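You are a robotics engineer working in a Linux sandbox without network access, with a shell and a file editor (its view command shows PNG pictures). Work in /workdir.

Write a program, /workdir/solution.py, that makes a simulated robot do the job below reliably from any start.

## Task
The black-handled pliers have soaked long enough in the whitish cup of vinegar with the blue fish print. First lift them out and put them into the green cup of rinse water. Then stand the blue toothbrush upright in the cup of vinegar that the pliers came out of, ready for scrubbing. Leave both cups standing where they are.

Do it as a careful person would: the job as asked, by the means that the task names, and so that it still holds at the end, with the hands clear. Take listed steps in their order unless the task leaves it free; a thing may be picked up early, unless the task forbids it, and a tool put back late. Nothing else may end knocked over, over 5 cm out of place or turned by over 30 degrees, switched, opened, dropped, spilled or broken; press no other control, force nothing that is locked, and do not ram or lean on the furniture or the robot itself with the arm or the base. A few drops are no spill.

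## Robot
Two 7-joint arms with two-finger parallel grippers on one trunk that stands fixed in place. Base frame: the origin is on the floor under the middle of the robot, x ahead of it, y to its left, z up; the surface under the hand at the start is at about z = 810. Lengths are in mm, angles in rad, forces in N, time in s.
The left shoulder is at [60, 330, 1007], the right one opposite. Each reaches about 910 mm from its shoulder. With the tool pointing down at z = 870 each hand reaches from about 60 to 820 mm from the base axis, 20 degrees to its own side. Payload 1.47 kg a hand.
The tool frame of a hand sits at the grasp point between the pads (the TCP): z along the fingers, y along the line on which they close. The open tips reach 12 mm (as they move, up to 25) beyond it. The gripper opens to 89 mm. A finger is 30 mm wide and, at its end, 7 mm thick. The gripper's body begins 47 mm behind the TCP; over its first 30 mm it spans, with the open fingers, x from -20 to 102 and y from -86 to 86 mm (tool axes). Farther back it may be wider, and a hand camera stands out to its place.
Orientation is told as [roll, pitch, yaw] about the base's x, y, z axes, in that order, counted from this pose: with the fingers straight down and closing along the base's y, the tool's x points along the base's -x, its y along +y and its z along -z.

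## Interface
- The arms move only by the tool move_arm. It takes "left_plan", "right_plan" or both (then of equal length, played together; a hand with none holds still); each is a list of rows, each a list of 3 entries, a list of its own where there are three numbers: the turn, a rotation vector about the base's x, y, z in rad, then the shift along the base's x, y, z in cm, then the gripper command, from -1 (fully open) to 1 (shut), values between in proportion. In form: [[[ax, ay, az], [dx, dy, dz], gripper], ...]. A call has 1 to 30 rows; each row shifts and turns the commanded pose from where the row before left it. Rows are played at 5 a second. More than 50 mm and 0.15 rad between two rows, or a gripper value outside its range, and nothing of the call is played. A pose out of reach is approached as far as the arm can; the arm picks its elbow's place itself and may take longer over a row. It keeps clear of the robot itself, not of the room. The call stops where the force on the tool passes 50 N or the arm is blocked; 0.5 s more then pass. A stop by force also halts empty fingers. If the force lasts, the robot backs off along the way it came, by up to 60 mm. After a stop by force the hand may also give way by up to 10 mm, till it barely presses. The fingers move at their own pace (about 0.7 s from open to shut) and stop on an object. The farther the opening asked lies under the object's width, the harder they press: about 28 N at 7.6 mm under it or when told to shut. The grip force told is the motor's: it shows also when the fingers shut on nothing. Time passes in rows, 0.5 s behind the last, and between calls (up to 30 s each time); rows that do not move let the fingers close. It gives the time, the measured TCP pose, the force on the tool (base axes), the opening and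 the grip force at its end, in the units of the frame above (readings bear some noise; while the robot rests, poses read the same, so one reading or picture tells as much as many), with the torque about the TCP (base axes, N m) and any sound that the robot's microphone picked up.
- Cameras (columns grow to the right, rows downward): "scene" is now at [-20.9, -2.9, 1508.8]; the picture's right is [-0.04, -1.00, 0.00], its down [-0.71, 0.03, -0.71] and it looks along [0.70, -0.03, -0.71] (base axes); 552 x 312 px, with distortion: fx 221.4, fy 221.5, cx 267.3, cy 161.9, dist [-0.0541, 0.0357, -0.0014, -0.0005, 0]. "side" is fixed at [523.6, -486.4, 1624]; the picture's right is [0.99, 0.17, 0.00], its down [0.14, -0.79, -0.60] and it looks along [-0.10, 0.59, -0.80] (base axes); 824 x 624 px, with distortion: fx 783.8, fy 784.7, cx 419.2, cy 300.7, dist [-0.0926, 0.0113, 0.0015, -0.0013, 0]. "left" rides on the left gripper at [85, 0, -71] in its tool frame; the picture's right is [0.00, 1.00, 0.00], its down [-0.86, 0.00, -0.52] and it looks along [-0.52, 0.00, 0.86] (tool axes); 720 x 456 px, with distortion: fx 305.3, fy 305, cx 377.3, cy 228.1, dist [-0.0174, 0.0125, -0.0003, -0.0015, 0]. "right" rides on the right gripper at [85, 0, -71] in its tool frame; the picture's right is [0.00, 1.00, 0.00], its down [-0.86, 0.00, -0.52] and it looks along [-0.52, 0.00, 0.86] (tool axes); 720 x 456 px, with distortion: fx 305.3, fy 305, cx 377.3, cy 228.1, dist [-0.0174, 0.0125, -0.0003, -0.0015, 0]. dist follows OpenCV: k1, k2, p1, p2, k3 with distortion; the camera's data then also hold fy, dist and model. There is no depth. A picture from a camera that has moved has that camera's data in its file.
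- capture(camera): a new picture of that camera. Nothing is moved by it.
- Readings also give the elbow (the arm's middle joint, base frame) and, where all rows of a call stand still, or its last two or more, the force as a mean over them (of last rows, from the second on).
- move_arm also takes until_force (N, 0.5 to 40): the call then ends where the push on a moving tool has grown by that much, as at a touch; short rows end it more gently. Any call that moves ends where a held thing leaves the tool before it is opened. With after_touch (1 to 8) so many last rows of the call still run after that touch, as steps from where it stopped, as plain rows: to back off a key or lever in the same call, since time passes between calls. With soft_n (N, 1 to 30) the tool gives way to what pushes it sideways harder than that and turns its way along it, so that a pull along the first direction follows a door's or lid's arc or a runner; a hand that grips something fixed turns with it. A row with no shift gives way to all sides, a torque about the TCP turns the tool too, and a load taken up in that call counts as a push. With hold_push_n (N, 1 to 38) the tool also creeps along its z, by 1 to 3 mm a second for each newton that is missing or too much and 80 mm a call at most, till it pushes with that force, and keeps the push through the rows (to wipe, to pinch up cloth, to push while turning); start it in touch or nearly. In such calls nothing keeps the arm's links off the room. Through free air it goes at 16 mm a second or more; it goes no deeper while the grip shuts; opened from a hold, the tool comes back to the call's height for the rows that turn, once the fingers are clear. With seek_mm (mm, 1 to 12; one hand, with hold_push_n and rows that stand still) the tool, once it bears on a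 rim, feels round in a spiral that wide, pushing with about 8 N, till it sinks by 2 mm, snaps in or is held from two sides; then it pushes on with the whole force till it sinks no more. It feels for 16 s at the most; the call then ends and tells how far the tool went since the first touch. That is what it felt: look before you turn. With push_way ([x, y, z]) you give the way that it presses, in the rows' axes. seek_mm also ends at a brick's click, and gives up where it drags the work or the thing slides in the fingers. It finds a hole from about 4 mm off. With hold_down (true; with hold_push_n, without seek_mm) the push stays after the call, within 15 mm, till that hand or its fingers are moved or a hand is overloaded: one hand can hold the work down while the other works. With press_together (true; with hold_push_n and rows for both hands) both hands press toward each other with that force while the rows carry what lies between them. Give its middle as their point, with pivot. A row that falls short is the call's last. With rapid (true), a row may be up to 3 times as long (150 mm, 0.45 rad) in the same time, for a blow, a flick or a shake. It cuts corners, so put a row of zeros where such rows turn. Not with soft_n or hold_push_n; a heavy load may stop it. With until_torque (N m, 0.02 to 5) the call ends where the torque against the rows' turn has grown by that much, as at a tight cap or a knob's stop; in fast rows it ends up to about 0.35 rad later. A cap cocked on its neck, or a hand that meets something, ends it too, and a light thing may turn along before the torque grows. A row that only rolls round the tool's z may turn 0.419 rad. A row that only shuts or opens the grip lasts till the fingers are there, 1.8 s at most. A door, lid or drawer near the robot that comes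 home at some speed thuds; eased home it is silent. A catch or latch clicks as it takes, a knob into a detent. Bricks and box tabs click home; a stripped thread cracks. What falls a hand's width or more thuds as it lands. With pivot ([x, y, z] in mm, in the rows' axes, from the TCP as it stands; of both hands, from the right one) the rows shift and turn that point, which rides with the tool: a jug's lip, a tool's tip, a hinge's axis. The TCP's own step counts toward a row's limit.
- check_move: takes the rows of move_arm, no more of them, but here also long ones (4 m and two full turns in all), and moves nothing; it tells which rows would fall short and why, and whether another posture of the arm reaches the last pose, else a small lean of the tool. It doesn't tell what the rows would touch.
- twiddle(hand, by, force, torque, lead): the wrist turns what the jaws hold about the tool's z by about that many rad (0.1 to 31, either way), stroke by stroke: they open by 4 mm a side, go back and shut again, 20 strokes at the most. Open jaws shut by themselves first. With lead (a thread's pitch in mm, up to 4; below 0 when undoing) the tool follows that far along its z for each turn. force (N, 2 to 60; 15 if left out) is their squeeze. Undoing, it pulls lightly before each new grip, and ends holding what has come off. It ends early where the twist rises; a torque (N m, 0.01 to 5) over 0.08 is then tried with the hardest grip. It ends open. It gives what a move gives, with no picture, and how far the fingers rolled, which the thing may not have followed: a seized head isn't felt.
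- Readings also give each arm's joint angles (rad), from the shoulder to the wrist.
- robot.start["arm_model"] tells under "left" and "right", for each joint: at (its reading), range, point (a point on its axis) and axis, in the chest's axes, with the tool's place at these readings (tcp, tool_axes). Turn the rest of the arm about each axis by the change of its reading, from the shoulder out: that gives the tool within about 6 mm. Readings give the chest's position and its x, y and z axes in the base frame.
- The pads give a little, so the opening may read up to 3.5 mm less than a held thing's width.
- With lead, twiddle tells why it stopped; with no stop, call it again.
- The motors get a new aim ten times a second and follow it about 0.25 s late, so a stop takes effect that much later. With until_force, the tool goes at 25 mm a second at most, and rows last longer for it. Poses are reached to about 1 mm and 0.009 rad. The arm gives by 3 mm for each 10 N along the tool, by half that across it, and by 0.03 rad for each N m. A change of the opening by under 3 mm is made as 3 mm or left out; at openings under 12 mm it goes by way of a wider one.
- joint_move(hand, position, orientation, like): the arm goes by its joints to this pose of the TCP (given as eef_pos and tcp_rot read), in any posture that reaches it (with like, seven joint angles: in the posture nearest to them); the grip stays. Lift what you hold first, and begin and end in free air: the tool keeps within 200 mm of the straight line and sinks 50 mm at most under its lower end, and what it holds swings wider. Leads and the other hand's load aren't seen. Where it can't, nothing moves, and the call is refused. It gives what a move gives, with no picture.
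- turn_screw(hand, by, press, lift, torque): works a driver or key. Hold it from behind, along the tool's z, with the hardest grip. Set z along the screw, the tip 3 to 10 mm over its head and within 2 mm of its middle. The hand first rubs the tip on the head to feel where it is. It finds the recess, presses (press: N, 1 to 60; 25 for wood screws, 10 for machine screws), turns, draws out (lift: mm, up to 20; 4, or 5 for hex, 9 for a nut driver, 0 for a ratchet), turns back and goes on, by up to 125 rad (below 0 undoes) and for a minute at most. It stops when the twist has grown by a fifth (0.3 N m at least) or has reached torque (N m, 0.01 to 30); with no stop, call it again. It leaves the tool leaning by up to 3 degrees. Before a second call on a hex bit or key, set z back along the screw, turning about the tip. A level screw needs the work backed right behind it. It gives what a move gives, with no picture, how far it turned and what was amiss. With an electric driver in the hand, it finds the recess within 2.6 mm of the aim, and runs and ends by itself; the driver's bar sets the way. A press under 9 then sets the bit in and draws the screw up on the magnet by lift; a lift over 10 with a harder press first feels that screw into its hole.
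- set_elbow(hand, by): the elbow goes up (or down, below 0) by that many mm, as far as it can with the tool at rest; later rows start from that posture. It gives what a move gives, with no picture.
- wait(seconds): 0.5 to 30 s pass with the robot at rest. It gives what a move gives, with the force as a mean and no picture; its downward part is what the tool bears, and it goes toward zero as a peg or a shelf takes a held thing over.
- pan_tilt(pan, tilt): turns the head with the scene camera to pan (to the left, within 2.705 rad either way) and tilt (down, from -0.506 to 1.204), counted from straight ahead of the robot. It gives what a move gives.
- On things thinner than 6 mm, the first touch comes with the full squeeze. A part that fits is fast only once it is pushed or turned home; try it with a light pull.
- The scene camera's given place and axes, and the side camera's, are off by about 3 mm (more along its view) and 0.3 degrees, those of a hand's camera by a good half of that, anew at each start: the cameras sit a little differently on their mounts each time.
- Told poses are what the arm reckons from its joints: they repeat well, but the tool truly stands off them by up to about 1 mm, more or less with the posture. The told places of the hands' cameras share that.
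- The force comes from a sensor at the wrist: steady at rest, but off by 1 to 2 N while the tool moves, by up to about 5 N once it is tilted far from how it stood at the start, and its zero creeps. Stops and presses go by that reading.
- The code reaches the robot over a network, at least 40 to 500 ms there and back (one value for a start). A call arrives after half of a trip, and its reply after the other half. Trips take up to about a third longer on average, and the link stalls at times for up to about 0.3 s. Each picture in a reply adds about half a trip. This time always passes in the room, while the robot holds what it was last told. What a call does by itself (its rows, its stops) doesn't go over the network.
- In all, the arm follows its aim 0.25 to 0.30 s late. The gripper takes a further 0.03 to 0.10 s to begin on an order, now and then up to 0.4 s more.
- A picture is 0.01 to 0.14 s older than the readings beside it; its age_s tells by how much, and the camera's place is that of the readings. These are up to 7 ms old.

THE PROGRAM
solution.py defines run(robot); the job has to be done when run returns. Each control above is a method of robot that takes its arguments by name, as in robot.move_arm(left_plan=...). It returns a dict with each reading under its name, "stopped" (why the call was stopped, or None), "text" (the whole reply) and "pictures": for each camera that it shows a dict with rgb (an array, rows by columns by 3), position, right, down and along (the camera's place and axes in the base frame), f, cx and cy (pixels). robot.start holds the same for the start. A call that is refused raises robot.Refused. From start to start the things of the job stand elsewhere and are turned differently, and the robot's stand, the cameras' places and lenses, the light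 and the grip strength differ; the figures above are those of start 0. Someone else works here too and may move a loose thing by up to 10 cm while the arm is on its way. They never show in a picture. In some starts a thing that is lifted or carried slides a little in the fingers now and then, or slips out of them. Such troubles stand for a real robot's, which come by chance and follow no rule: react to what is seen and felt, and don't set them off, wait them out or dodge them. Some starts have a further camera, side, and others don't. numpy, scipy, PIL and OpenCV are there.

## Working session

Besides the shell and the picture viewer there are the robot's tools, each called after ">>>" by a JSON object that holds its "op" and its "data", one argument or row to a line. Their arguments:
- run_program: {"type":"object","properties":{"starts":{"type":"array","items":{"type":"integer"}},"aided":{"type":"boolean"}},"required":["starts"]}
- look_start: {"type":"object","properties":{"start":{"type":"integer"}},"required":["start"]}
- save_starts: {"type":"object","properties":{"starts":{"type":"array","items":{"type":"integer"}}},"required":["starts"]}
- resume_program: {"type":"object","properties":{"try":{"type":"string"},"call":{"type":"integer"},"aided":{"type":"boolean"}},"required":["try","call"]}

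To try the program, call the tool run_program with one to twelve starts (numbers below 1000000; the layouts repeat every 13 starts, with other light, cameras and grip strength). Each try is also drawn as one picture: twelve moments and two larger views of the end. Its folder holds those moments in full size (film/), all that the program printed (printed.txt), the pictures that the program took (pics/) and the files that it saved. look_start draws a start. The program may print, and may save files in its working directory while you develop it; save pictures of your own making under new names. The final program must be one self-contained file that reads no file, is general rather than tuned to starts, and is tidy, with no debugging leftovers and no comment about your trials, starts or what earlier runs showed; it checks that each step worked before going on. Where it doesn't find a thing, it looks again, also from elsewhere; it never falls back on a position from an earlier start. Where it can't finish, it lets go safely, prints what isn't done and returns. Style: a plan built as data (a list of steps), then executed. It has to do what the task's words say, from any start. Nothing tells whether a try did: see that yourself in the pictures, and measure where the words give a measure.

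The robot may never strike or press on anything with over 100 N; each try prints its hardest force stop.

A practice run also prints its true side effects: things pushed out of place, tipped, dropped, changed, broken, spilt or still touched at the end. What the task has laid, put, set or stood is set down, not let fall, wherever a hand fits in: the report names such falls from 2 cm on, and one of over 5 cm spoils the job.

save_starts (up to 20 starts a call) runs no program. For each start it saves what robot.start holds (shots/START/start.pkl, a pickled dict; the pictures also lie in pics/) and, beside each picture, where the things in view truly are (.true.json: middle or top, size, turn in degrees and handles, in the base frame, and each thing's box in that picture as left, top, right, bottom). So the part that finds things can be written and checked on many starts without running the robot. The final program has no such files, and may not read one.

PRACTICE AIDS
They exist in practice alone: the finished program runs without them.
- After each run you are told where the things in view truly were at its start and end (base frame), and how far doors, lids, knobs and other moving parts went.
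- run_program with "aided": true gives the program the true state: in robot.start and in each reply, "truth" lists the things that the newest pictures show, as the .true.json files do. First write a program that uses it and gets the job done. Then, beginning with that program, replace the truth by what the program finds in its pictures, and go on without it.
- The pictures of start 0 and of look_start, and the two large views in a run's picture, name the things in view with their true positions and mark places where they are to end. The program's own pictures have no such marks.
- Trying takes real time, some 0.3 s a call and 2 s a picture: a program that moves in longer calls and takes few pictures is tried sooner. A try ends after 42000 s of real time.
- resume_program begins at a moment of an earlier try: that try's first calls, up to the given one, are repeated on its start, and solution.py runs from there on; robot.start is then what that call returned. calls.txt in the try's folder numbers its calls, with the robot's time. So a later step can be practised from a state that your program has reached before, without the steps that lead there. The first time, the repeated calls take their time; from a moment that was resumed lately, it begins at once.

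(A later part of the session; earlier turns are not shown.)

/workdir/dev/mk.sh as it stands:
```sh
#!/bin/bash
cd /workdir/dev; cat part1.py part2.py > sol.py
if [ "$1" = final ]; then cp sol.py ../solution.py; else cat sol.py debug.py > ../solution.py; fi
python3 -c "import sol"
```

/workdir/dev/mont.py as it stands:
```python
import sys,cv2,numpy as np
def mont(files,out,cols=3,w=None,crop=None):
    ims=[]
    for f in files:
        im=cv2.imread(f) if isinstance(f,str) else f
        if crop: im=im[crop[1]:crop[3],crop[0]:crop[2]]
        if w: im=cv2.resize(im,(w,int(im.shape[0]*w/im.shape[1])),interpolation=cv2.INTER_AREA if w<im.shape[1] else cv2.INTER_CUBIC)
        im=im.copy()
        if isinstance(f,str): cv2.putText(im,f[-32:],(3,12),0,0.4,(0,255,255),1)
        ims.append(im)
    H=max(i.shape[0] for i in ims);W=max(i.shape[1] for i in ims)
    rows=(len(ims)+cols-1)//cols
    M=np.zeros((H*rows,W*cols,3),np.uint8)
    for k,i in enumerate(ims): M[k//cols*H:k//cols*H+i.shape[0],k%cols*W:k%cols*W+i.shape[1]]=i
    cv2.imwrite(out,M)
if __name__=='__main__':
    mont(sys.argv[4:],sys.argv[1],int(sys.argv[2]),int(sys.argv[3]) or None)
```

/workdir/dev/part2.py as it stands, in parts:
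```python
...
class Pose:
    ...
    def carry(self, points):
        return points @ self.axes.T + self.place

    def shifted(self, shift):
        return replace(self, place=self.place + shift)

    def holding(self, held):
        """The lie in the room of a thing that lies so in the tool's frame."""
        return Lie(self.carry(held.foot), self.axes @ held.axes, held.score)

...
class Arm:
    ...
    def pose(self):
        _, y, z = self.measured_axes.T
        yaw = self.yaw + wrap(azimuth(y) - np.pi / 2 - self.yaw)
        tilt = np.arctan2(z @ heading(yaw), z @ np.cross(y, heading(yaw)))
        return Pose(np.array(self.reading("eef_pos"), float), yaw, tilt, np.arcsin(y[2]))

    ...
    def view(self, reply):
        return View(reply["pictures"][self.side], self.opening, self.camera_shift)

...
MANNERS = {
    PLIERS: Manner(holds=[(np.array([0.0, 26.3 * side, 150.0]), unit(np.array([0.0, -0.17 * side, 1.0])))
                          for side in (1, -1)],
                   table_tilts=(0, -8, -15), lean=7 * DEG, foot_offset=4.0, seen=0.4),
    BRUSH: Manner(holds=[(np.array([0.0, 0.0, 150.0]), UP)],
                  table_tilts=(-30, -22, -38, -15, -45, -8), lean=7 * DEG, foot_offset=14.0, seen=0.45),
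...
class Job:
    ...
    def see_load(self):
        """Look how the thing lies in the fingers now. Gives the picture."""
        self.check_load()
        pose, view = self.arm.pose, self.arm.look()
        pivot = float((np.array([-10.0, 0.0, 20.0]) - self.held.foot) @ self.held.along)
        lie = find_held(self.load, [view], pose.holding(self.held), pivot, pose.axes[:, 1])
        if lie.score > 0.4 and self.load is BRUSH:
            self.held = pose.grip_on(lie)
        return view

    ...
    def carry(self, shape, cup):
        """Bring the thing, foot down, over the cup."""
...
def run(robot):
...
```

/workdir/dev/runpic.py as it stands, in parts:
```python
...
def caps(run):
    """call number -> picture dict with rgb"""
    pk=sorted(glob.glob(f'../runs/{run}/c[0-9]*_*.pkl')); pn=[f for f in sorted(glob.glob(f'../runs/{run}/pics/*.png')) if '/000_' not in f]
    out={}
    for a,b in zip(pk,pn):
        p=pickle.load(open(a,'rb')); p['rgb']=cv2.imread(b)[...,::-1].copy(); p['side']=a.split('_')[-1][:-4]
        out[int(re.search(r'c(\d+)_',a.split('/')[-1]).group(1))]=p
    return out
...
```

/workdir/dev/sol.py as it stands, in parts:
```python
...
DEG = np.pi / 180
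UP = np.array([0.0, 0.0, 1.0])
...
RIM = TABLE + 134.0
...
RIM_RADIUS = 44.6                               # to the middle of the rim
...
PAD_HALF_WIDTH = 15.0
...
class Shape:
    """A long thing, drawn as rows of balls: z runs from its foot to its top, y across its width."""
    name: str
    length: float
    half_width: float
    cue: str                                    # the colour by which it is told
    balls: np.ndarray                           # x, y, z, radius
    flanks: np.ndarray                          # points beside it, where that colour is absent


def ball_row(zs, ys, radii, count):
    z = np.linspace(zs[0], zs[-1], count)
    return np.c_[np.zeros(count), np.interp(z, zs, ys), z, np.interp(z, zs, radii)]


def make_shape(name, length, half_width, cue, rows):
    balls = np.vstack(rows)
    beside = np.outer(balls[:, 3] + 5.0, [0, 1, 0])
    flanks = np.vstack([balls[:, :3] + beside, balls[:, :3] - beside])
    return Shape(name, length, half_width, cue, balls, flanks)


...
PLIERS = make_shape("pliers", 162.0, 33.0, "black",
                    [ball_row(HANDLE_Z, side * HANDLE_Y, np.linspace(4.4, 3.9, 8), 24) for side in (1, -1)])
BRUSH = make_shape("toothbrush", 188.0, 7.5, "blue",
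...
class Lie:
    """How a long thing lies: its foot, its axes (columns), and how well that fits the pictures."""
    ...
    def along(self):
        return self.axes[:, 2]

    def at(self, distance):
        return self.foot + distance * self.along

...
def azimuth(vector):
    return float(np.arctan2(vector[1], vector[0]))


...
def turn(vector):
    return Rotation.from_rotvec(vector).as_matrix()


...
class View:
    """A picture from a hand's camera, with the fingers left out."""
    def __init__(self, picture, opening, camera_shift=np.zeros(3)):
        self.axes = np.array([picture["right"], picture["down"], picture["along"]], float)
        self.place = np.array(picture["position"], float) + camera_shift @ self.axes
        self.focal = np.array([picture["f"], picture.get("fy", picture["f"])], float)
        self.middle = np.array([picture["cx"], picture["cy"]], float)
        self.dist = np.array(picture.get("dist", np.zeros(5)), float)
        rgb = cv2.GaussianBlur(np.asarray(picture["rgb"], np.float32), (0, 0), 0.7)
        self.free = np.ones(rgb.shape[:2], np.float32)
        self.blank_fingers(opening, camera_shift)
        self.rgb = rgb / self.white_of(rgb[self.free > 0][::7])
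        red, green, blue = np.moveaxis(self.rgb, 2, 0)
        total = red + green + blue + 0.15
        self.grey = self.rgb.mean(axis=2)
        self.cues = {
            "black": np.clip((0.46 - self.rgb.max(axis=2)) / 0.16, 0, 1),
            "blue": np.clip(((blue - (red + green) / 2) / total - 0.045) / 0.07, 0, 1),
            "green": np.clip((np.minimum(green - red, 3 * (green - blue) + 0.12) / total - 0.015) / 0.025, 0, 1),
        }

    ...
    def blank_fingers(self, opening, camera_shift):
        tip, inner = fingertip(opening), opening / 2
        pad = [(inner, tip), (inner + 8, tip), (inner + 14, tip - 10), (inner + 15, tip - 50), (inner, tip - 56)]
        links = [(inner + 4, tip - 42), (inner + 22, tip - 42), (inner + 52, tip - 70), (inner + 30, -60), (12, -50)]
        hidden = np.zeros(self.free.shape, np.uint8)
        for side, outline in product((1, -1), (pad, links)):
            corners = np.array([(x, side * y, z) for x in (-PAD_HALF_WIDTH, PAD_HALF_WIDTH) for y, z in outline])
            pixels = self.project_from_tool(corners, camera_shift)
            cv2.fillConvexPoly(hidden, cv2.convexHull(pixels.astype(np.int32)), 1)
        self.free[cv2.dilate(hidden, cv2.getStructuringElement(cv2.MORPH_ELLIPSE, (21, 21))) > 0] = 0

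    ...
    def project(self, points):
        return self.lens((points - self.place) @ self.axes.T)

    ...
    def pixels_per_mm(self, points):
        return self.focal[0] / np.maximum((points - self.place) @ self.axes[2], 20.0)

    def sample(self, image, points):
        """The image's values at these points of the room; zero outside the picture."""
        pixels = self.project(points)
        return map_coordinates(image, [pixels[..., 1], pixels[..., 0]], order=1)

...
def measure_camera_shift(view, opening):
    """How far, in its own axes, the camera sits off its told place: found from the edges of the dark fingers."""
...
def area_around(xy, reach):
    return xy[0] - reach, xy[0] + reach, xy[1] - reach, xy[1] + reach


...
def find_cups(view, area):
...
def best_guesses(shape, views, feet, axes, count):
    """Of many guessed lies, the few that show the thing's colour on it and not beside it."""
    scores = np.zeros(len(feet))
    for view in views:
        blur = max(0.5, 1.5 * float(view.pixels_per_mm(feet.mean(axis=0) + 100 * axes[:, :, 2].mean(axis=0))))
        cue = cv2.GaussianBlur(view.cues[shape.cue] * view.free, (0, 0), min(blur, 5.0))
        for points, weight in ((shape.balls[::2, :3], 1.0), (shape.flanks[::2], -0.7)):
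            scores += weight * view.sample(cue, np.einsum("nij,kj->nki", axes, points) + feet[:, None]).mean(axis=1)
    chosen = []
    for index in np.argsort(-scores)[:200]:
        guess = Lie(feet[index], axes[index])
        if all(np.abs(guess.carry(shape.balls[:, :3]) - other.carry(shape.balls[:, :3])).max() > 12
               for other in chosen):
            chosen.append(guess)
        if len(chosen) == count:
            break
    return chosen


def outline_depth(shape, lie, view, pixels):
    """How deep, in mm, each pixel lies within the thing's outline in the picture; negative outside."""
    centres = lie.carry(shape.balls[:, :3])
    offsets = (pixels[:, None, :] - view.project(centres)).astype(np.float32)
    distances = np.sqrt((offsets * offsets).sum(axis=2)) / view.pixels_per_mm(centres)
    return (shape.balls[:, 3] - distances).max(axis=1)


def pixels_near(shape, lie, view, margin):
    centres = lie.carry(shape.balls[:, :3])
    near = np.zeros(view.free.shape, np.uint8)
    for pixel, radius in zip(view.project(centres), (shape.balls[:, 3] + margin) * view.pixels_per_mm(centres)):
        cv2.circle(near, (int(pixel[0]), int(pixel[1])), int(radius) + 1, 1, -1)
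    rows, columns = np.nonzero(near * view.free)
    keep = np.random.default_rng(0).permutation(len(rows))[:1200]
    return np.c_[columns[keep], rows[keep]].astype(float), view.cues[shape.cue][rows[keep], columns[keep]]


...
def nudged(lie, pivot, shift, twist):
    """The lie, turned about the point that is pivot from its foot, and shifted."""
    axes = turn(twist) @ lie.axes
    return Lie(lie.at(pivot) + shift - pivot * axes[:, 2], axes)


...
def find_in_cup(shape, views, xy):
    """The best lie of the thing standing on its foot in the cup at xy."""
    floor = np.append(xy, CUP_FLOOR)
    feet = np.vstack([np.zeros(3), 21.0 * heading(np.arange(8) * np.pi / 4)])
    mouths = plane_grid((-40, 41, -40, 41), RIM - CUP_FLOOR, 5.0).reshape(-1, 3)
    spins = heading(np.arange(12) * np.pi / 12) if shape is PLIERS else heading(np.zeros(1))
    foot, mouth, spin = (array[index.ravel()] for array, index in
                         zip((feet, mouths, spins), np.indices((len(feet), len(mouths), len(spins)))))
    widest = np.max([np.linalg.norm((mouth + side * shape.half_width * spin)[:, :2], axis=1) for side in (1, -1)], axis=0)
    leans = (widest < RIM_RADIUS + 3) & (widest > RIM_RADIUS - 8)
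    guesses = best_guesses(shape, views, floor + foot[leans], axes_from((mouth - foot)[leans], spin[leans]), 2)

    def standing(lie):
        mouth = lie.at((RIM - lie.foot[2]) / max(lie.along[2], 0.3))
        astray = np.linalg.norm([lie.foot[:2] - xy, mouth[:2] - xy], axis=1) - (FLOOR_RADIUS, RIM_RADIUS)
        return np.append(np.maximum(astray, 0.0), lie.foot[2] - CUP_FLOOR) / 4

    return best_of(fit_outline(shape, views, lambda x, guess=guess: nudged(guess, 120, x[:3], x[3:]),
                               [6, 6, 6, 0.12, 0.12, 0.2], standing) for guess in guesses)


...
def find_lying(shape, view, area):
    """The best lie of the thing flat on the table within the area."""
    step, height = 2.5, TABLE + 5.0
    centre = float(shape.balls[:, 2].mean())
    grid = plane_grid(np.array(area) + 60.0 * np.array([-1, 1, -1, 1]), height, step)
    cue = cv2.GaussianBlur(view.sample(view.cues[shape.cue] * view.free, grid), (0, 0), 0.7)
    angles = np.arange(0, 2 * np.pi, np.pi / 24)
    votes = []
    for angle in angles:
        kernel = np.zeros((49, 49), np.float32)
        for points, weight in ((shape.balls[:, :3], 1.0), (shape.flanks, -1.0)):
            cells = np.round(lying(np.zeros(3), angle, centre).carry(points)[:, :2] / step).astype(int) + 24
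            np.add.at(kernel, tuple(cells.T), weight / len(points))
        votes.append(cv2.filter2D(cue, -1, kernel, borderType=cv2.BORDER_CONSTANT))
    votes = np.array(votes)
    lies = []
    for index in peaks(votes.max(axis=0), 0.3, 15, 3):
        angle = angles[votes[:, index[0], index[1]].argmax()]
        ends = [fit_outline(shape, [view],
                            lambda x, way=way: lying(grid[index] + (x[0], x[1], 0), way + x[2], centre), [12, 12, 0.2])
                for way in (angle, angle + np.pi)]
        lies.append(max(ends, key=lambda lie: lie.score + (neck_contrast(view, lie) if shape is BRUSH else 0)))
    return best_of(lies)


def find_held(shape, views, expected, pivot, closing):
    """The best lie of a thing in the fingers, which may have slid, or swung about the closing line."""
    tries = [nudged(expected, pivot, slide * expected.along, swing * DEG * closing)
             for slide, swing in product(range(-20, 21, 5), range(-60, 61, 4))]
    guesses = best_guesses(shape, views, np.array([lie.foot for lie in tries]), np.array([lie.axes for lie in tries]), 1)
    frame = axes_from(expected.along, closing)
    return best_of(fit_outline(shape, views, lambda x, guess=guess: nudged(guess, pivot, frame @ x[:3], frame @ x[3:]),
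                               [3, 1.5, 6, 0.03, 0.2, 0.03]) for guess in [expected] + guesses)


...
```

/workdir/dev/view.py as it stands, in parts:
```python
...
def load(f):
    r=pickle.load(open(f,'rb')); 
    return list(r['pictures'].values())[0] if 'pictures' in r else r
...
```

View /workdir/dev/m1.png

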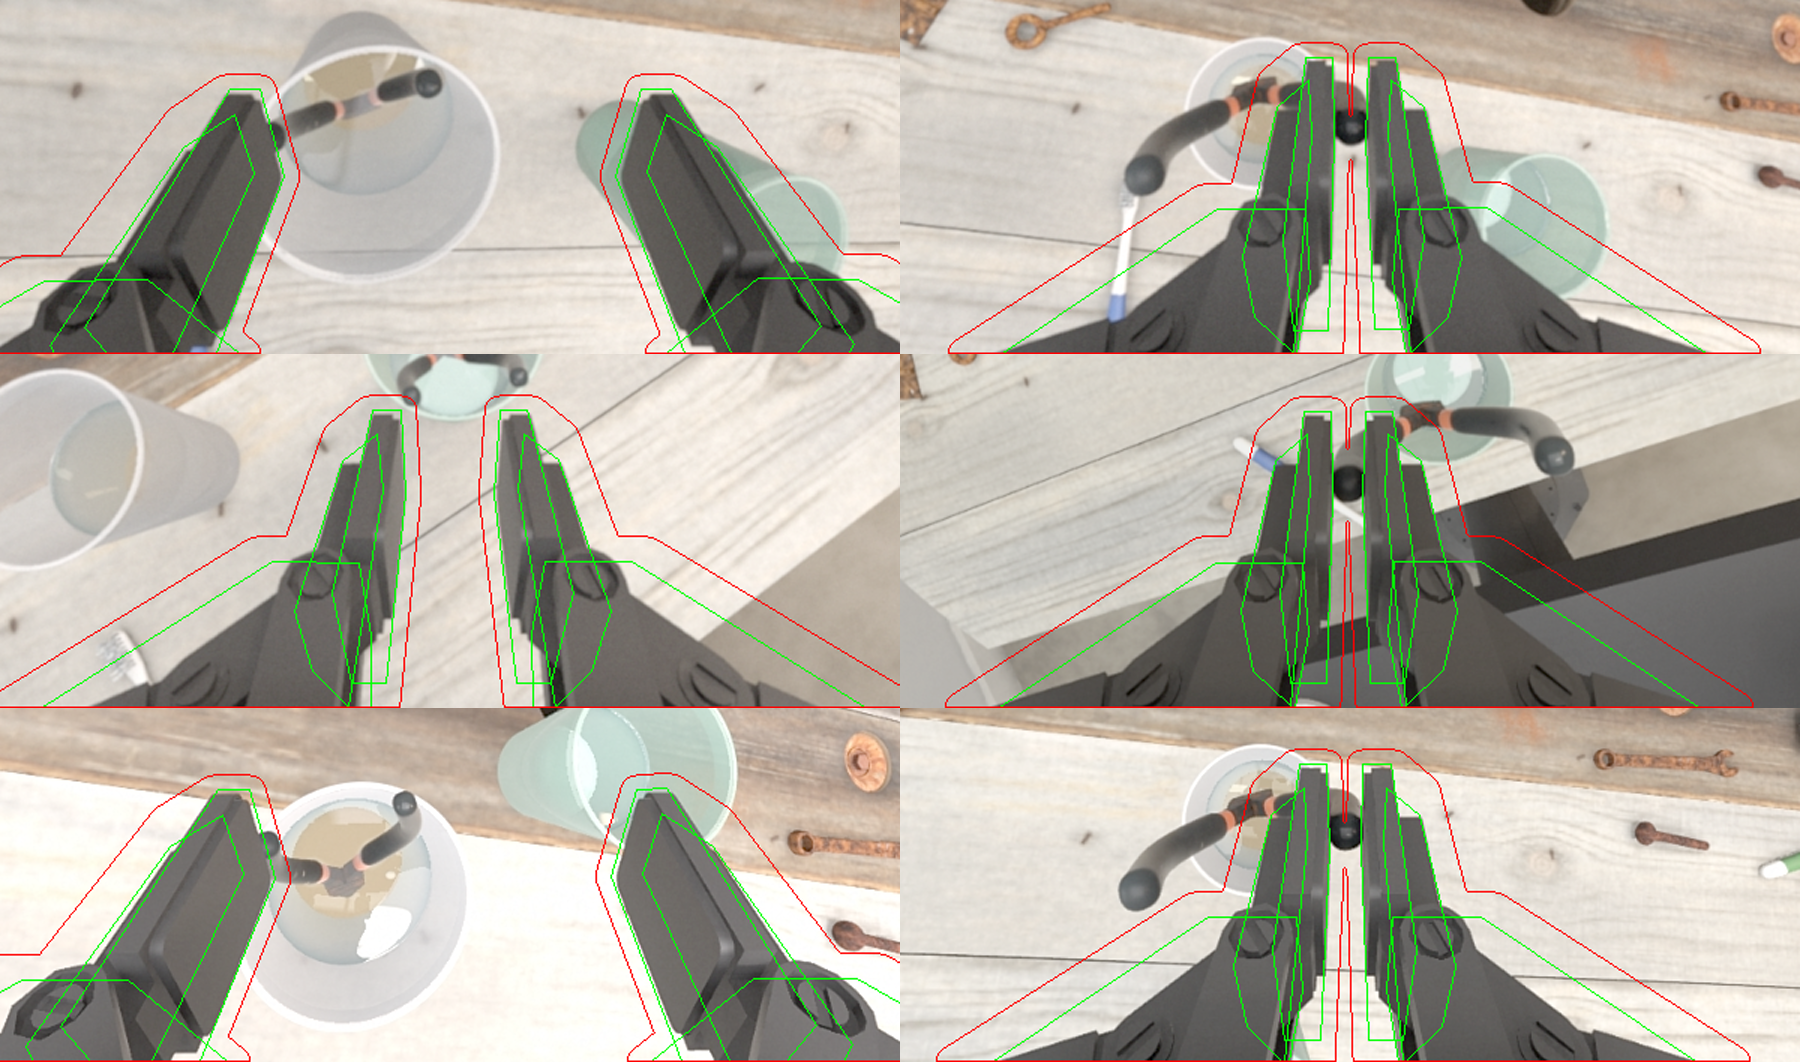

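```bash
cd /workdir/dev; python3 - <<'E'
s=open('part1.py').read()
def rep(a,b):
    global s
    assert s.count(a)==1,(s.count(a),a)
    s=s.replace(a,b)
rep('''    flanks: np.ndarray                          # points beside it, where that colour is absent
''','''    flanks: np.ndarray                          # points beside it, where that colour is absent
    vague: np.ndarray                           # balls over parts that may or may not show that colour
''')
rep('''def make_shape(name, length, half_width, cue, rows):''','''def make_shape(name, length, half_width, cue, rows, vague=np.zeros((0, 4))):''')
rep('''cue, balls, flanks)''','''cue, balls, flanks, vague)''')
rep('''np.linspace(4.4, 3.9, 8), 24) for side in (1, -1)])''','''np.linspace(4.4, 3.9, 8), 24) for side in (1, -1)],
                    vague=ball_row((20, 70), (0, 0), (5, 10), 8))''')
rep('''        self.grey = self.rgb.mean(axis=2)
        self.cues = {
            "black": np.clip((0.46 - self.rgb.max(axis=2)) / 0.16, 0, 1),
''','''        self.grey, level = self.rgb.mean(axis=2), self.rgb.max(axis=2)
        ground = cv2.morphologyEx(cv2.GaussianBlur(level, (0, 0), 2.0), cv2.MORPH_CLOSE, np.ones((41, 41), np.uint8))
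        self.telling = {"black": self.free * (ground > 0.45), "blue": self.free}
        self.cues = {
            "black": np.clip((0.70 - level / (ground + 1e-3)) / 0.16, 0, 1),
''')
rep('''        pad = [(inner, tip), (inner + 8, tip), (inner + 14, tip - 10), (inner + 15, tip - 50), (inner, tip - 56)]
        links = [(inner + 4, tip - 42), (inner + 22, tip - 42), (inner + 52, tip - 70), (inner + 30, -60), (12, -50)]
        hidden = np.zeros(self.free.shape, np.uint8)
        for side, outline in product((1, -1), (pad, links)):
            corners = np.array([(x, side * y, z) for x in (-PAD_HALF_WIDTH, PAD_HALF_WIDTH) for y, z in outline])
''','''        pad = [(inner, tip), (inner + 7, tip), (inner + 7, tip - 50), (inner, tip - 50)]
        finger = [(inner + 6, tip - 3), (inner + 13, tip - 13), (inner + 14, tip - 50), (inner + 6, tip - 56)]
        links = [(inner + 4, tip - 39), (inner + 16, tip - 39), (inner + 50, tip - 70), (inner + 30, -60), (12, -50)]
        hidden = np.zeros(self.free.shape, np.uint8)
        for side, (half, outline) in product((1, -1), ((PAD_HALF_WIDTH, pad), (10.0, finger), (12.0, links))):
            corners = np.array([(x, side * y, z) for x in (-half, half) for y, z in outline])
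''')
rep('''(21, 21))) > 0] = 0''','''(11, 11))) > 0] = 0''')
rep('''        cue = cv2.GaussianBlur(view.cues[shape.cue] * view.free, (0, 0), min(blur, 5.0))''',
    '''        cue = cv2.GaussianBlur(view.cues[shape.cue] * view.telling[shape.cue], (0, 0), min(blur, 5.0))''')
rep('''    centres = lie.carry(shape.balls[:, :3])
    near = np.zeros(view.free.shape, np.uint8)
    for pixel, radius in zip(view.project(centres), (shape.balls[:, 3] + margin) * view.pixels_per_mm(centres)):
        cv2.circle(near, (int(pixel[0]), int(pixel[1])), int(radius) + 1, 1, -1)
    rows, columns = np.nonzero(near * view.free)
''','''    near = np.zeros(view.free.shape, np.uint8)
    for balls, extra, value in ((shape.balls, margin, 1), (shape.vague, 0.0, 0)):
        centres = lie.carry(balls[:, :3])
        for pixel, radius in zip(view.project(centres), (balls[:, 3] + extra) * view.pixels_per_mm(centres)):
            cv2.circle(near, (int(pixel[0]), int(pixel[1])), int(radius) + 1, value, -1)
    rows, columns = np.nonzero(near * view.telling[shape.cue])
''')
rep('''    """The lie, turned about the point that is pivot from its foot, and shifted."""
    axes = turn(twist) @ lie.axes
    return Lie(lie.at(pivot) + shift - pivot * axes[:, 2], axes)
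''','''    """The lie, turned about the pivot and shifted."""
    rotation = turn(twist)
    return Lie(pivot + shift + rotation @ (lie.foot - pivot), rotation @ lie.axes)
''')
rep('''nudged(guess, 120, x[:3], x[3:])''','''nudged(guess, guess.at(120), x[:3], x[3:])''')
rep('''view.sample(view.cues[shape.cue] * view.free, grid)''','''view.sample(view.cues[shape.cue] * view.telling[shape.cue], grid)''')
rep('''    tries = [nudged(expected, pivot, slide * expected.along, swing * DEG * closing)
             for slide, swing in product(range(-20, 21, 5), range(-60, 61, 4))]
''','''    tries = [nudged(expected, pivot, np.zeros(3), swing * DEG * closing) for swing in range(-60, 61, 3)]
''')
rep('''[3, 1.5, 6, 0.03, 0.2, 0.03])''','''[0.7, 0.3, 1.5, 0.008, 0.2, 0.04])''')
open('part1.py','w').write(s)
s=open('part2.py').read()
rep('''        pivot = float((np.array([-10.0, 0.0, 20.0]) - self.held.foot) @ self.held.along)
        lie = find_held(self.load, [view], pose.holding(self.held), pivot, pose.axes[:, 1])''','''        lie = find_held(self.load, [view], pose.holding(self.held), pose.carry(20.0 * UP), pose.axes[:, 1])''')
open('part2.py','w').write(s)
E
./mk.sh; cat > ev_cup.py <<'E'
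import sys,cv2,numpy as np,runpic as R, sol as S, pickle,glob,time
from sol import *
np.set_printoptions(precision=1,suppress=True)
from multiprocessing import Pool
def shift_of(s,side):
    st=pickle.load(open(f'../shots/{s}/start.pkl','rb')); return S.measure_camera_shift(S.View(st['pictures'][side],88.8),88.8)
def one(run):
    out=[]; s=run.split('start')[1]; c=R.caps(run); sh={k:shift_of(s,k) for k in ('left','right')}
    for k,p in c.items():
        t={x['name']:x for x in p['truth'] or []}
        pl=t.get('long-nose pliers')
        if not pl or not 880<pl['centre'][2]<893 or p['opening']<15: continue
        v=S.View(p,p['opening'],sh[p['side']])
        cups=S.find_cups(v,S.area_around(np.array(pl['centre'][:2]),50))
        if not cups: out.append(f'{run} {k} no cup'); continue
        t0=time.time(); l=S.find_in_cup(PLIERS,[v],cups[0].xy); t0=time.time()-t0
        hs=sorted([l.carry(h[0]) for h in MANNERS[PLIERS].holds],key=lambda q:q[1])
        b=l.carry(PLIERS.balls[:,:3]); gap=np.abs(np.hypot(np.linalg.norm(b[:,:2]-cups[0].xy,axis=1)-RIM_RADIUS,b[:,2]-RIM)).reshape(2,-1).min(axis=1)
        out.append(f"{run} {k:3d} {'G' if cups[0].green else 'W'} {cups[0].xy} tr{pl['centre']}t{pl['tilt']} foot{l.foot} lean {np.arccos(l.along[2])/DEG:.0f} az {azimuth(l.along)/DEG:.0f} s{l.score:.2f} h {hs[0]} {hs[1]} gap {gap} {t0:.1f}s")
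    return out
if __name__=='__main__':
    runs=sorted(r.split('/')[-1] for pat in sys.argv[1:] for r in glob.glob('../runs/'+pat))
    with Pool(4) as P:
        for o in P.map(one,runs): print('\n'.join(o[:9]))
E
nproc; python3 ev_cup.py '013_*' '012_start6'
```

```text
2
012_start6   5 W [679.1  78.7] tr[691.0, 73.0, 889.0]t70 foot[660.6  72.9 812.5] lean 20 az 21 s0.73 h [718.1  67.1 953.4] [696.8 115.2 954.3] gap [5.3 5.4] 0.6s
012_start6   8 W [680.8  79.4] tr[691.0, 73.0, 889.0]t70 foot[659.3  76.6 812.1] lean 20 az 18 s0.71 h [718.9  68.1 952. ] [698.6 116.6 953.7] gap [4.5 6.2] 0.6s
012_start6  10 W [680.9  79. ] tr[691.0, 73.0, 889.0]t70 foot[659.   77.4 813. ] lean 20 az 16 s0.74 h [718.7  67.7 952.8] [698.  116.  955.1] gap [5.  6.6] 0.7s
012_start6  12 W [681.7  79.9] tr[691.0, 73.0, 889.0]t70 foot[659.6  77.8 813.8] lean 20 az 16 s0.74 h [718.7  67.8 953.8] [698.  116.1 956.1] gap [6.1 7.4] 0.7s
012_start6  21 W [684.5  79.4] tr[703.0, 76.0, 892.0]t78 foot[684.1  77.3 812.5] lean 12 az 29 s0.74 h [721.9  68.  959.8] [700.1 115.9 959. ] gap [5.6 6.2] 0.6s
012_start6  25 W [685.7  80. ] tr[703.0, 76.0, 892.0]t78 foot[681.7  82.3 812.9] lean 12 az 19 s0.71 h [722.4  68.8 959. ] [701.7 117.1 959.8] gap [4.8 7.2] 1.0s
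012_start6  27 W [685.6  80.3] tr[703.0, 76.0, 892.0]t78 foot[681.1  82.3 813. ] lean 13 az 19 s0.74 h [722.7  69.  958.9] [701.6 117.2 959.8] gap [5.  6.7] 0.9s
012_start6  29 W [686.7  80.1] tr[703.0, 76.0, 892.0]t78 foot[681.7  82.2 814.1] lean 12 az 19 s0.73 h [722.5  68.6 960.2] [701.6 116.8 961.1] gap [5.5 8. ] 1.0s
013_start1   5 W [729.5  77. ] tr[741.0, 72.0, 889.0]t70 foot[710.3  71.1 813.4] lean 20 az 22 s0.72 h [768.1  65.6 954.1] [747.1 113.9 954.8] gap [5.1 5.9] 0.7s
013_start1   8 W [730.9  77. ] tr[741.0, 72.0, 889.0]t70 foot[709.2  73.6 814.6] lean 20 az 20 s0.65 h [768.9  67.  954.5] [748.4 115.4 955.7] gap [4.  7.1] 1.2s
013_start1  12 W [729.2  77.2] tr[741.0, 72.0, 889.0]t70 foot[710.1  69.  813.6] lean 20 az 24 s0.73 h [768.7  66.  954.1] [746.5 113.7 954.5] gap [5.7 5. ] 0.6s
013_start1  15 W [730.9  76.9] tr[741.0, 72.0, 889.0]t70 foot[708.6  74.  814.8] lean 21 az 19 s0.72 h [769.1  66.7 954.3] [749.3 115.4 955.6] gap [3.5 6.9] 0.9s
013_start1  19 W [729.3  77.5] tr[741.0, 72.0, 889.0]t70 foot[711.4  72.4 813.4] lean 19 az 21 s0.73 h [767.7  66.  954.7] [746.2 114.  955.7] gap [5.7 5.9] 0.6s
013_start1  22 W [730.7  77. ] tr[741.0, 72.0, 889.0]t70 foot[708.5  73.9 814.7] lean 21 az 19 s0.72 h [768.9  66.9 954.3] [748.7 115.4 955.6] gap [3.7 7. ] 1.0s
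013_start1  26 W [729.3  77.3] tr[741.0, 72.0, 889.0]t70 foot[711.3  70.3 814. ] lean 19 az 23 s0.74 h [768.5  66.2 955.1] [745.7 113.6 955.9] gap [6.3 5.4] 0.6s
013_start1  29 W [730.6  77.1] tr[741.0, 72.0, 889.0]t70 foot[708.4  74.3 814.8] lean 21 az 19 s0.74 h [768.5  66.7 954.5] [748.6 115.4 955.8] gap [3.9 7.3] 0.9s
013_start1  33 W [729.5  77.4] tr[741.0, 72.0, 889.0]t70 foot[710.8  70.5 813.6] lean 19 az 23 s0.73 h [767.6  65.8 954.8] [746.3 113.9 955.2] gap [5.8 6.2] 0.5s
013_start2   5 W [629.3 196.8] tr[641.0, 191.0, 889.0]t70 foot[610.9 190.7 813.2] lean 19 az 22 s0.72 h [667.2 185.1 954.6] [646.1 233.3 955.1] gap [5.7 6.4] 0.6s
013_start2   8 W [629.9 196.7] tr[641.0, 191.0, 889.0]t70 foot[610.1 194.9 814.6] lean 19 az 17 s0.73 h [668.5 185.7 954.9] [647.3 233.8 957. ] gap [4.9 6.3] 0.8s
013_start2  10 W [630.1 196.9] tr[641.0, 191.0, 889.0]t70 foot[610.  194.9 813.8] lean 19 az 18 s0.76 h [667.7 185.8 954.4] [646.8 234.  956.3] gap [5.1 7. ] 0.9s
013_start2  13 W [630.6 197.3] tr[641.0, 191.0, 889.0]t70 foot[610.8 195.2 813.3] lean 19 az 17 s0.73 h [668.  185.6 954.1] [646.8 233.7 956.2] gap [6. 7.] 0.7s
013_start2  36 G [463.   17.9] tr[478.0, 5.0, 892.0]t81 foot[467.8  22.2 814.3] lean 9 az -27 s0.76 h [482.7 -14.1 961.4] [496.2  36.7 963.2] gap [6.2 7.5] 0.7s
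013_start2 39 no cup
013_start2 42 no cup
013_start2 44 no cup
013_start2 48 no cup
013_start3   5 W [680.2 165. ] tr[691.0, 158.0, 889.0]t70 foot[661.4 158.8 813.5] lean 19 az 22 s0.74 h [718.4 153.6 954.6] [697.2 201.7 955.2] gap [5.5 6.2] 0.7s
013_start3   8 W [681.2 165.1] tr[691.0, 158.0, 889.0]t70 foot[659.8 163.3 814.2] lean 20 az 17 s0.78 h [719.7 154.2 953.9] [698.5 202.3 956.2] gap [5.  6.4] 1.0s
013_start3  10 W [680.6 165.1] tr[691.0, 158.0, 889.0]t70 foot[652.  156.7 811. ] lean 17 az 13 s0.30 h [717.6 153.8 948.4] [673.5 180.  960. ] gap [23.4  6.3] 0.8s
013_start3  13 W [681.  165.4] tr[691.0, 158.0, 889.0]t70 foot[659.8 171.5 814. ] lean 19 az 8 s0.76 h [718.  154.6 953.7] [696.9 202.5 958.4] gap [4.8 7.8] 0.8s
013_start3  38 G [632.4 -35.5] tr[627.0, -45.0, 886.0]t115 foot[662.5 -42.9 814.6] lean 24 az 161 s0.76 h [595.6 -48.1 951.3] [614.9   0.8 952.5] gap [5.7 7.2] 0.9s
013_start3  41 G [632.9 -35.6] tr[627.0, -45.0, 886.0]t115 foot[664.  -40.5 815.9] lean 24 az 164 s0.77 h [594.7 -48.  951.2] [614.    0.9 953.6] gap [5.1 6.1] 0.9s
013_start3 44 no cup
013_start3 48 no cup
013_start3 50 no cup
013_start4   5 W [680.7 115.7] tr[691.0, 110.0, 889.0]t70 foot[662.4 110.4 813.8] lean 19 az 21 s0.73 h [719.1 104.2 954.9] [698.2 152.5 955.7] gap [5.3 6. ] 0.5s
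013_start4   8 W [681.6 116. ] tr[691.0, 110.0, 889.0]t70 foot[660.7 112.9 814.2] lean 20 az 20 s0.78 h [719.9 106.1 954.3] [698.5 154.1 955.9] gap [4.4 6.8] 0.9s
013_start4  10 W [681.5 115.9] tr[691.0, 110.0, 889.0]t70 foot[663.2 113.7 814. ] lean 18 az 19 s0.77 h [718.9 105.5 955.5] [697.  153.3 957.1] gap [5.2 7.4] 0.9s
013_start4  13 W [681.5 116.8] tr[691.0, 110.0, 889.0]t70 foot[661.1 123.6 815.1] lean 18 az 7 s0.76 h [718.7 105.7 955. ] [697.1 153.4 960. ] gap [5.3 7.6] 0.6s
013_start5   5 W [703.3 161.6] tr[715.0, 154.0, 889.0]t70 foot[685.  155.  814.1] lean 19 az 23 s0.72 h [742.1 150.6 955.2] [719.9 198.2 955.9] gap [5.9 5.7] 0.6s
013_start5   8 W [703.2 159.8] tr[715.0, 154.0, 889.0]t70 foot[682.8 156.3 813.9] lean 20 az 20 s0.62 h [742.4 150.1 953.9] [721.3 198.3 955.1] gap [3.5 6. ] 1.2s
013_start5  12 W [703.  161.9] tr[715.0, 154.0, 889.0]t70 foot[684.9 154.8 813.8] lean 19 az 23 s0.72 h [741.9 150.8 955. ] [719.4 198.4 955.6] gap [6.1 5.6] 0.5s
013_start5  15 W [703.6 160.2] tr[715.0, 154.0, 889.0]t70 foot[682.2 156.8 814.3] lean 20 az 19 s0.72 h [742.2 149.9 954.1] [721.2 198.1 955.6] gap [4.2 6.5] 0.6s
013_start5  19 W [703.1 161.6] tr[715.0, 154.0, 889.0]t70 foot[684.3 154.7 814. ] lean 20 az 23 s0.72 h [742.5 150.9 954.7] [720.  198.5 955.4] gap [5.6 5.4] 0.5s
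013_start5  22 W [704.  160.3] tr[715.0, 154.0, 889.0]t70 foot[682.7 157.5 813.9] lean 20 az 19 s0.73 h [742.3 150.2 953.9] [721.3 198.4 955.5] gap [4.2 6.8] 0.6s
013_start5  26 W [703.1 162. ] tr[715.0, 154.0, 889.0]t70 foot[684.2 153.7 813.9] lean 20 az 24 s0.72 h [742.6 150.9 954.5] [720.2 198.5 955. ] gap [5.8 5.1] 0.3s
013_start5  29 W [703.7 160.4] tr[715.0, 154.0, 889.0]t70 foot[682.4 157.3 814.7] lean 21 az 19 s0.73 h [742.4 150.4 954.5] [721.7 198.7 955.8] gap [3.9 6.6] 0.4s
013_start5  33 W [702.8 161.5] tr[715.0, 154.0, 889.0]t70 foot[687.9 151.2 813.9] lean 18 az 30 s0.73 h [740.9 151.1 956.7] [715.9 197.3 956.3] gap [7.9 6.3] 0.3s
```

```bash
cd /workdir/dev; sed -i 's/np.linspace(4.4, 3.9, 8)/np.linspace(4.9, 4.5, 8)/' part1.py; ./mk.sh; python3 ev_cup.py '013_start[35]' | head -12; cat > ev_held.py <<'E'
import sys,cv2,numpy as np,runpic as R, sol as S, pickle,glob,time
from sol import *
from ev_cup import shift_of
from mont import mont
np.set_printoptions(precision=1,suppress=True)
def tool(p):
    A=np.array([p['right'],p['down'],p['along']]); Rt=A.T@S.CAMERA_AXES_IN_TOOL
    u,_,vt=np.linalg.svd(Rt); Rt=u@vt
    return np.array(p['position'])-Rt@S.CAMERA_IN_TOOL,Rt
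def draw(p,v,shape,l):
    im=np.ascontiguousarray(p['rgb'][...,::-1]).copy(); m=np.zeros(im.shape[:2],np.uint8); c=l.carry(shape.balls[:,:3])
    for px,r in zip(v.project(c),shape.balls[:,3]*v.pixels_per_mm(c)): cv2.circle(m,(int(px[0]*16),int(px[1]*16)),int(r*16),1,-1,8,4)
    cs,_=cv2.findContours(m,cv2.RETR_LIST,cv2.CHAIN_APPROX_NONE); cv2.drawContours(im,cs,-1,(0,255,0),1)
    return im
if __name__=='__main__':
  ims=[]
  for run in ('013_start2','013_start3','013_start4'):
    s=run.split('start')[1]; c=R.caps(run); sh={k:shift_of(s,k) for k in ('left','right')}
    p=c[13]; v=S.View(p,p['opening'],sh['left']); pl=[x for x in p['truth'] if x['name']=='long-nose pliers'][0]
    cup=S.find_cups(v,S.area_around(np.array(pl['centre'][:2]),50))[0]; p8=c[8]; l=S.find_in_cup(PLIERS,[S.View(p8,p8['opening'],sh['left'])],cup.xy)
    t,Rt=tool(p); held=Lie((l.foot-t)@Rt,Rt.T@l.axes); print(run,'held',held.foot,held.at(150),held.axes[:,1])
    for k,p in c.items():
        if k<14 or p['side']!='left': continue
        if p['opening']>15: break
        pl=[x for x in p['truth'] if x['name']=='long-nose pliers'][0]
        t,Rt=tool(p); v=S.View(p,p['opening'],sh['left']); e=Lie(Rt@held.foot+t,Rt@held.axes)
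        l=S.find_held(PLIERS,[v],e,t+20*Rt[:,2],Rt[:,1]); held=Lie((l.foot-t)@Rt,Rt.T@l.axes)
        n=l.axes[:,0]
        print(k,f"tr{pl['centre']}y{pl['yaw']}t{pl['tilt']} s{l.score:.2f} foot{l.foot} mid{l.at(78)} tilt {np.arccos(n[2])/DEG:.0f} held",held.foot,held.at(150),held.axes[:,1]*100)
        ims.append(draw(p,v,PLIERS,l)[200:400,200:560])
  mont(ims,'m1.png',4,450)
E
python3 ev_held.py
```

```text
013_start3   5 W [680.2 165. ] tr[691.0, 158.0, 889.0]t70 foot[663.3 159.6 812.4] lean 19 az 22 s0.76 h [718.2 153.5 954.4] [696.9 201.6 954.9] gap [5.6 6.2] 0.3s
013_start3   8 W [681.2 165.1] tr[691.0, 158.0, 889.0]t70 foot[660.6 162.7 813.7] lean 20 az 19 s0.80 h [719.  154.8 954.1] [697.7 202.8 955.8] gap [4.7 7.1] 0.4s
013_start3  10 W [680.6 165.1] tr[691.0, 158.0, 889.0]t70 foot[650.3 162.  812. ] lean 19 az 11 s0.30 h [717.6 154.4 948.3] [678.1 187.3 959.5] gap [19.7  6.7] 0.6s
013_start3  13 W [681.  165.4] tr[691.0, 158.0, 889.0]t70 foot[656.7 178.4 813.7] lean 19 az -0 s0.79 h [717.3 154.4 951.3] [696.1 202.  958.9] gap [5.  8.2] 0.3s
013_start3  38 G [632.4 -35.5] tr[627.0, -45.0, 886.0]t115 foot[662.7 -42.7 813.7] lean 24 az 162 s0.77 h [596.  -48.1 950.5] [615.2   0.8 951.7] gap [5.6 7.4] 0.5s
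013_start3  41 G [632.9 -35.6] tr[627.0, -45.0, 886.0]t115 foot[664.4 -38.  815.1] lean 24 az 167 s0.78 h [595.3 -48.4 950.4] [614.3   0.6 953.6] gap [5.3 6.4] 0.3s
013_start3 44 no cup
013_start3 48 no cup
013_start3 50 no cup
013_start5   5 W [703.3 161.6] tr[715.0, 154.0, 889.0]t70 foot[684.8 156.  813.4] lean 19 az 21 s0.76 h [741.9 150.2 954.5] [720.3 198.2 955.3] gap [5.6 5.8] 0.3s
013_start5   8 W [703.2 159.8] tr[715.0, 154.0, 889.0]t70 foot[683.2 157.6 814.5] lean 20 az 19 s0.75 h [742.  150.3 954.8] [721.4 198.7 956.1] gap [3.4 6.5] 0.4s
013_start5  12 W [703.  161.9] tr[715.0, 154.0, 889.0]t70 foot[686.7 154.5 813.3] lean 19 az 25 s0.74 h [741.4 150.8 955.4] [719.  198.4 955.5] gap [6.1 6. ] 0.4s
013_start2 held [-68.9  51.8 144. ] [ 5.3 26.3 16.2] [-0.2 -1.   0.1]
17 tr[632.0, 190.0, 1045.0]y151.0t88 s0.75 foot[626.5 199.6 964.1] mid[ 628.5  199.  1042.1] tilt 91 held [-72.7  49.3 144.6] [ 4.5 26.  18.1] [-23.3 -97.2   3.7]
20 tr[472.0, 10.0, 1046.0]y153.0t84 s0.70 foot[470.5  18.1 966.5] mid[ 474.8   17.3 1044.4] tilt 93 held [-63.9  50.2 150.5] [ 1.8 26.2 17.8] [-18.4 -97.9   8.6]
26 tr[472.0, 9.0, 990.0]y156.0t84 s0.76 foot[464.7  22.1 910.4] mid[473.3  18.8 987.8] tilt 97 held [-71.1  47.2 148. ] [ 2.6 25.8 19.1] [-22.3 -97.4   3.4]
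013_start3 held [-100.8  -49.8  125.2] [ -6.1 -23.7  11.8] [-0.1 -0.9 -0.3]
17 tr[695.0, 155.0, 1046.0]y2.0t96 s0.79 foot[699.3 170.5 967.2] mid[ 691.2  167.8 1044.7] tilt 84 held [-85.3 -51.9 136.3] [ -3.6 -24.9  13.4] [ -7.3 -96.3 -26.1]
20 tr[647.0, -53.0, 1046.0]y-107.0t89 s0.76 foot[646.9 -39.3 965.1] mid[ 648.3  -38.1 1043.1] tilt 91 held [-86.8 -53.1 136.3] [ -4.6 -25.3  14. ] [ -6.1 -96.4 -26. ]
22 tr[655.0, -50.0, 1048.0]y-113.0t89 s0.76 foot[655.2 -36.4 965.6] mid[ 656.5  -35.5 1043.6] tilt 91 held [-87.  -53.4 137.6] [ -5.7 -25.7  14.6] [ -5.5 -96.6 -25.4]
24 tr[656.0, -51.0, 990.0]y-84.0t91 s0.77 foot[659.  -38.2 906.1] mid[657.9 -36.3 984.1] tilt 89 held [-84.9 -53.6 143. ] [ -7.8 -26.4  17.2] [ -5.9 -96.8 -24.6]
013_start4 held [-100.4  -49.1  126.5] [ -6.7 -25.6  11.8] [-0.2 -0.9 -0.4]
17 tr[694.0, 105.0, 1046.0]y2.0t95 s0.78 foot[699.  116.5 964.1] mid[ 691.6  116.  1041.8] tilt 85 held [-88.6 -49.3 138.3] [ -5.8 -26.4  15.3] [-14.8 -95.  -27.6]
20 tr[520.0, 89.0, 1047.0]y-133.0t88 s0.77 foot[517.   99.1 964. ] mid[ 519.9  101.4 1041.9] tilt 92 held [-90.4 -51.7 137.7] [ -7.  -26.7  15.6] [-11.8 -95.4 -27.5]
22 tr[525.0, 90.0, 992.0]y-121.0t88 s0.77 foot[522.3 101.  907.6] mid[524.4 103.3 985.5] tilt 92 held [-91.4 -52.8 138. ] [ -8.  -27.   16.1] [-10.3 -95.6 -27.3]
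```

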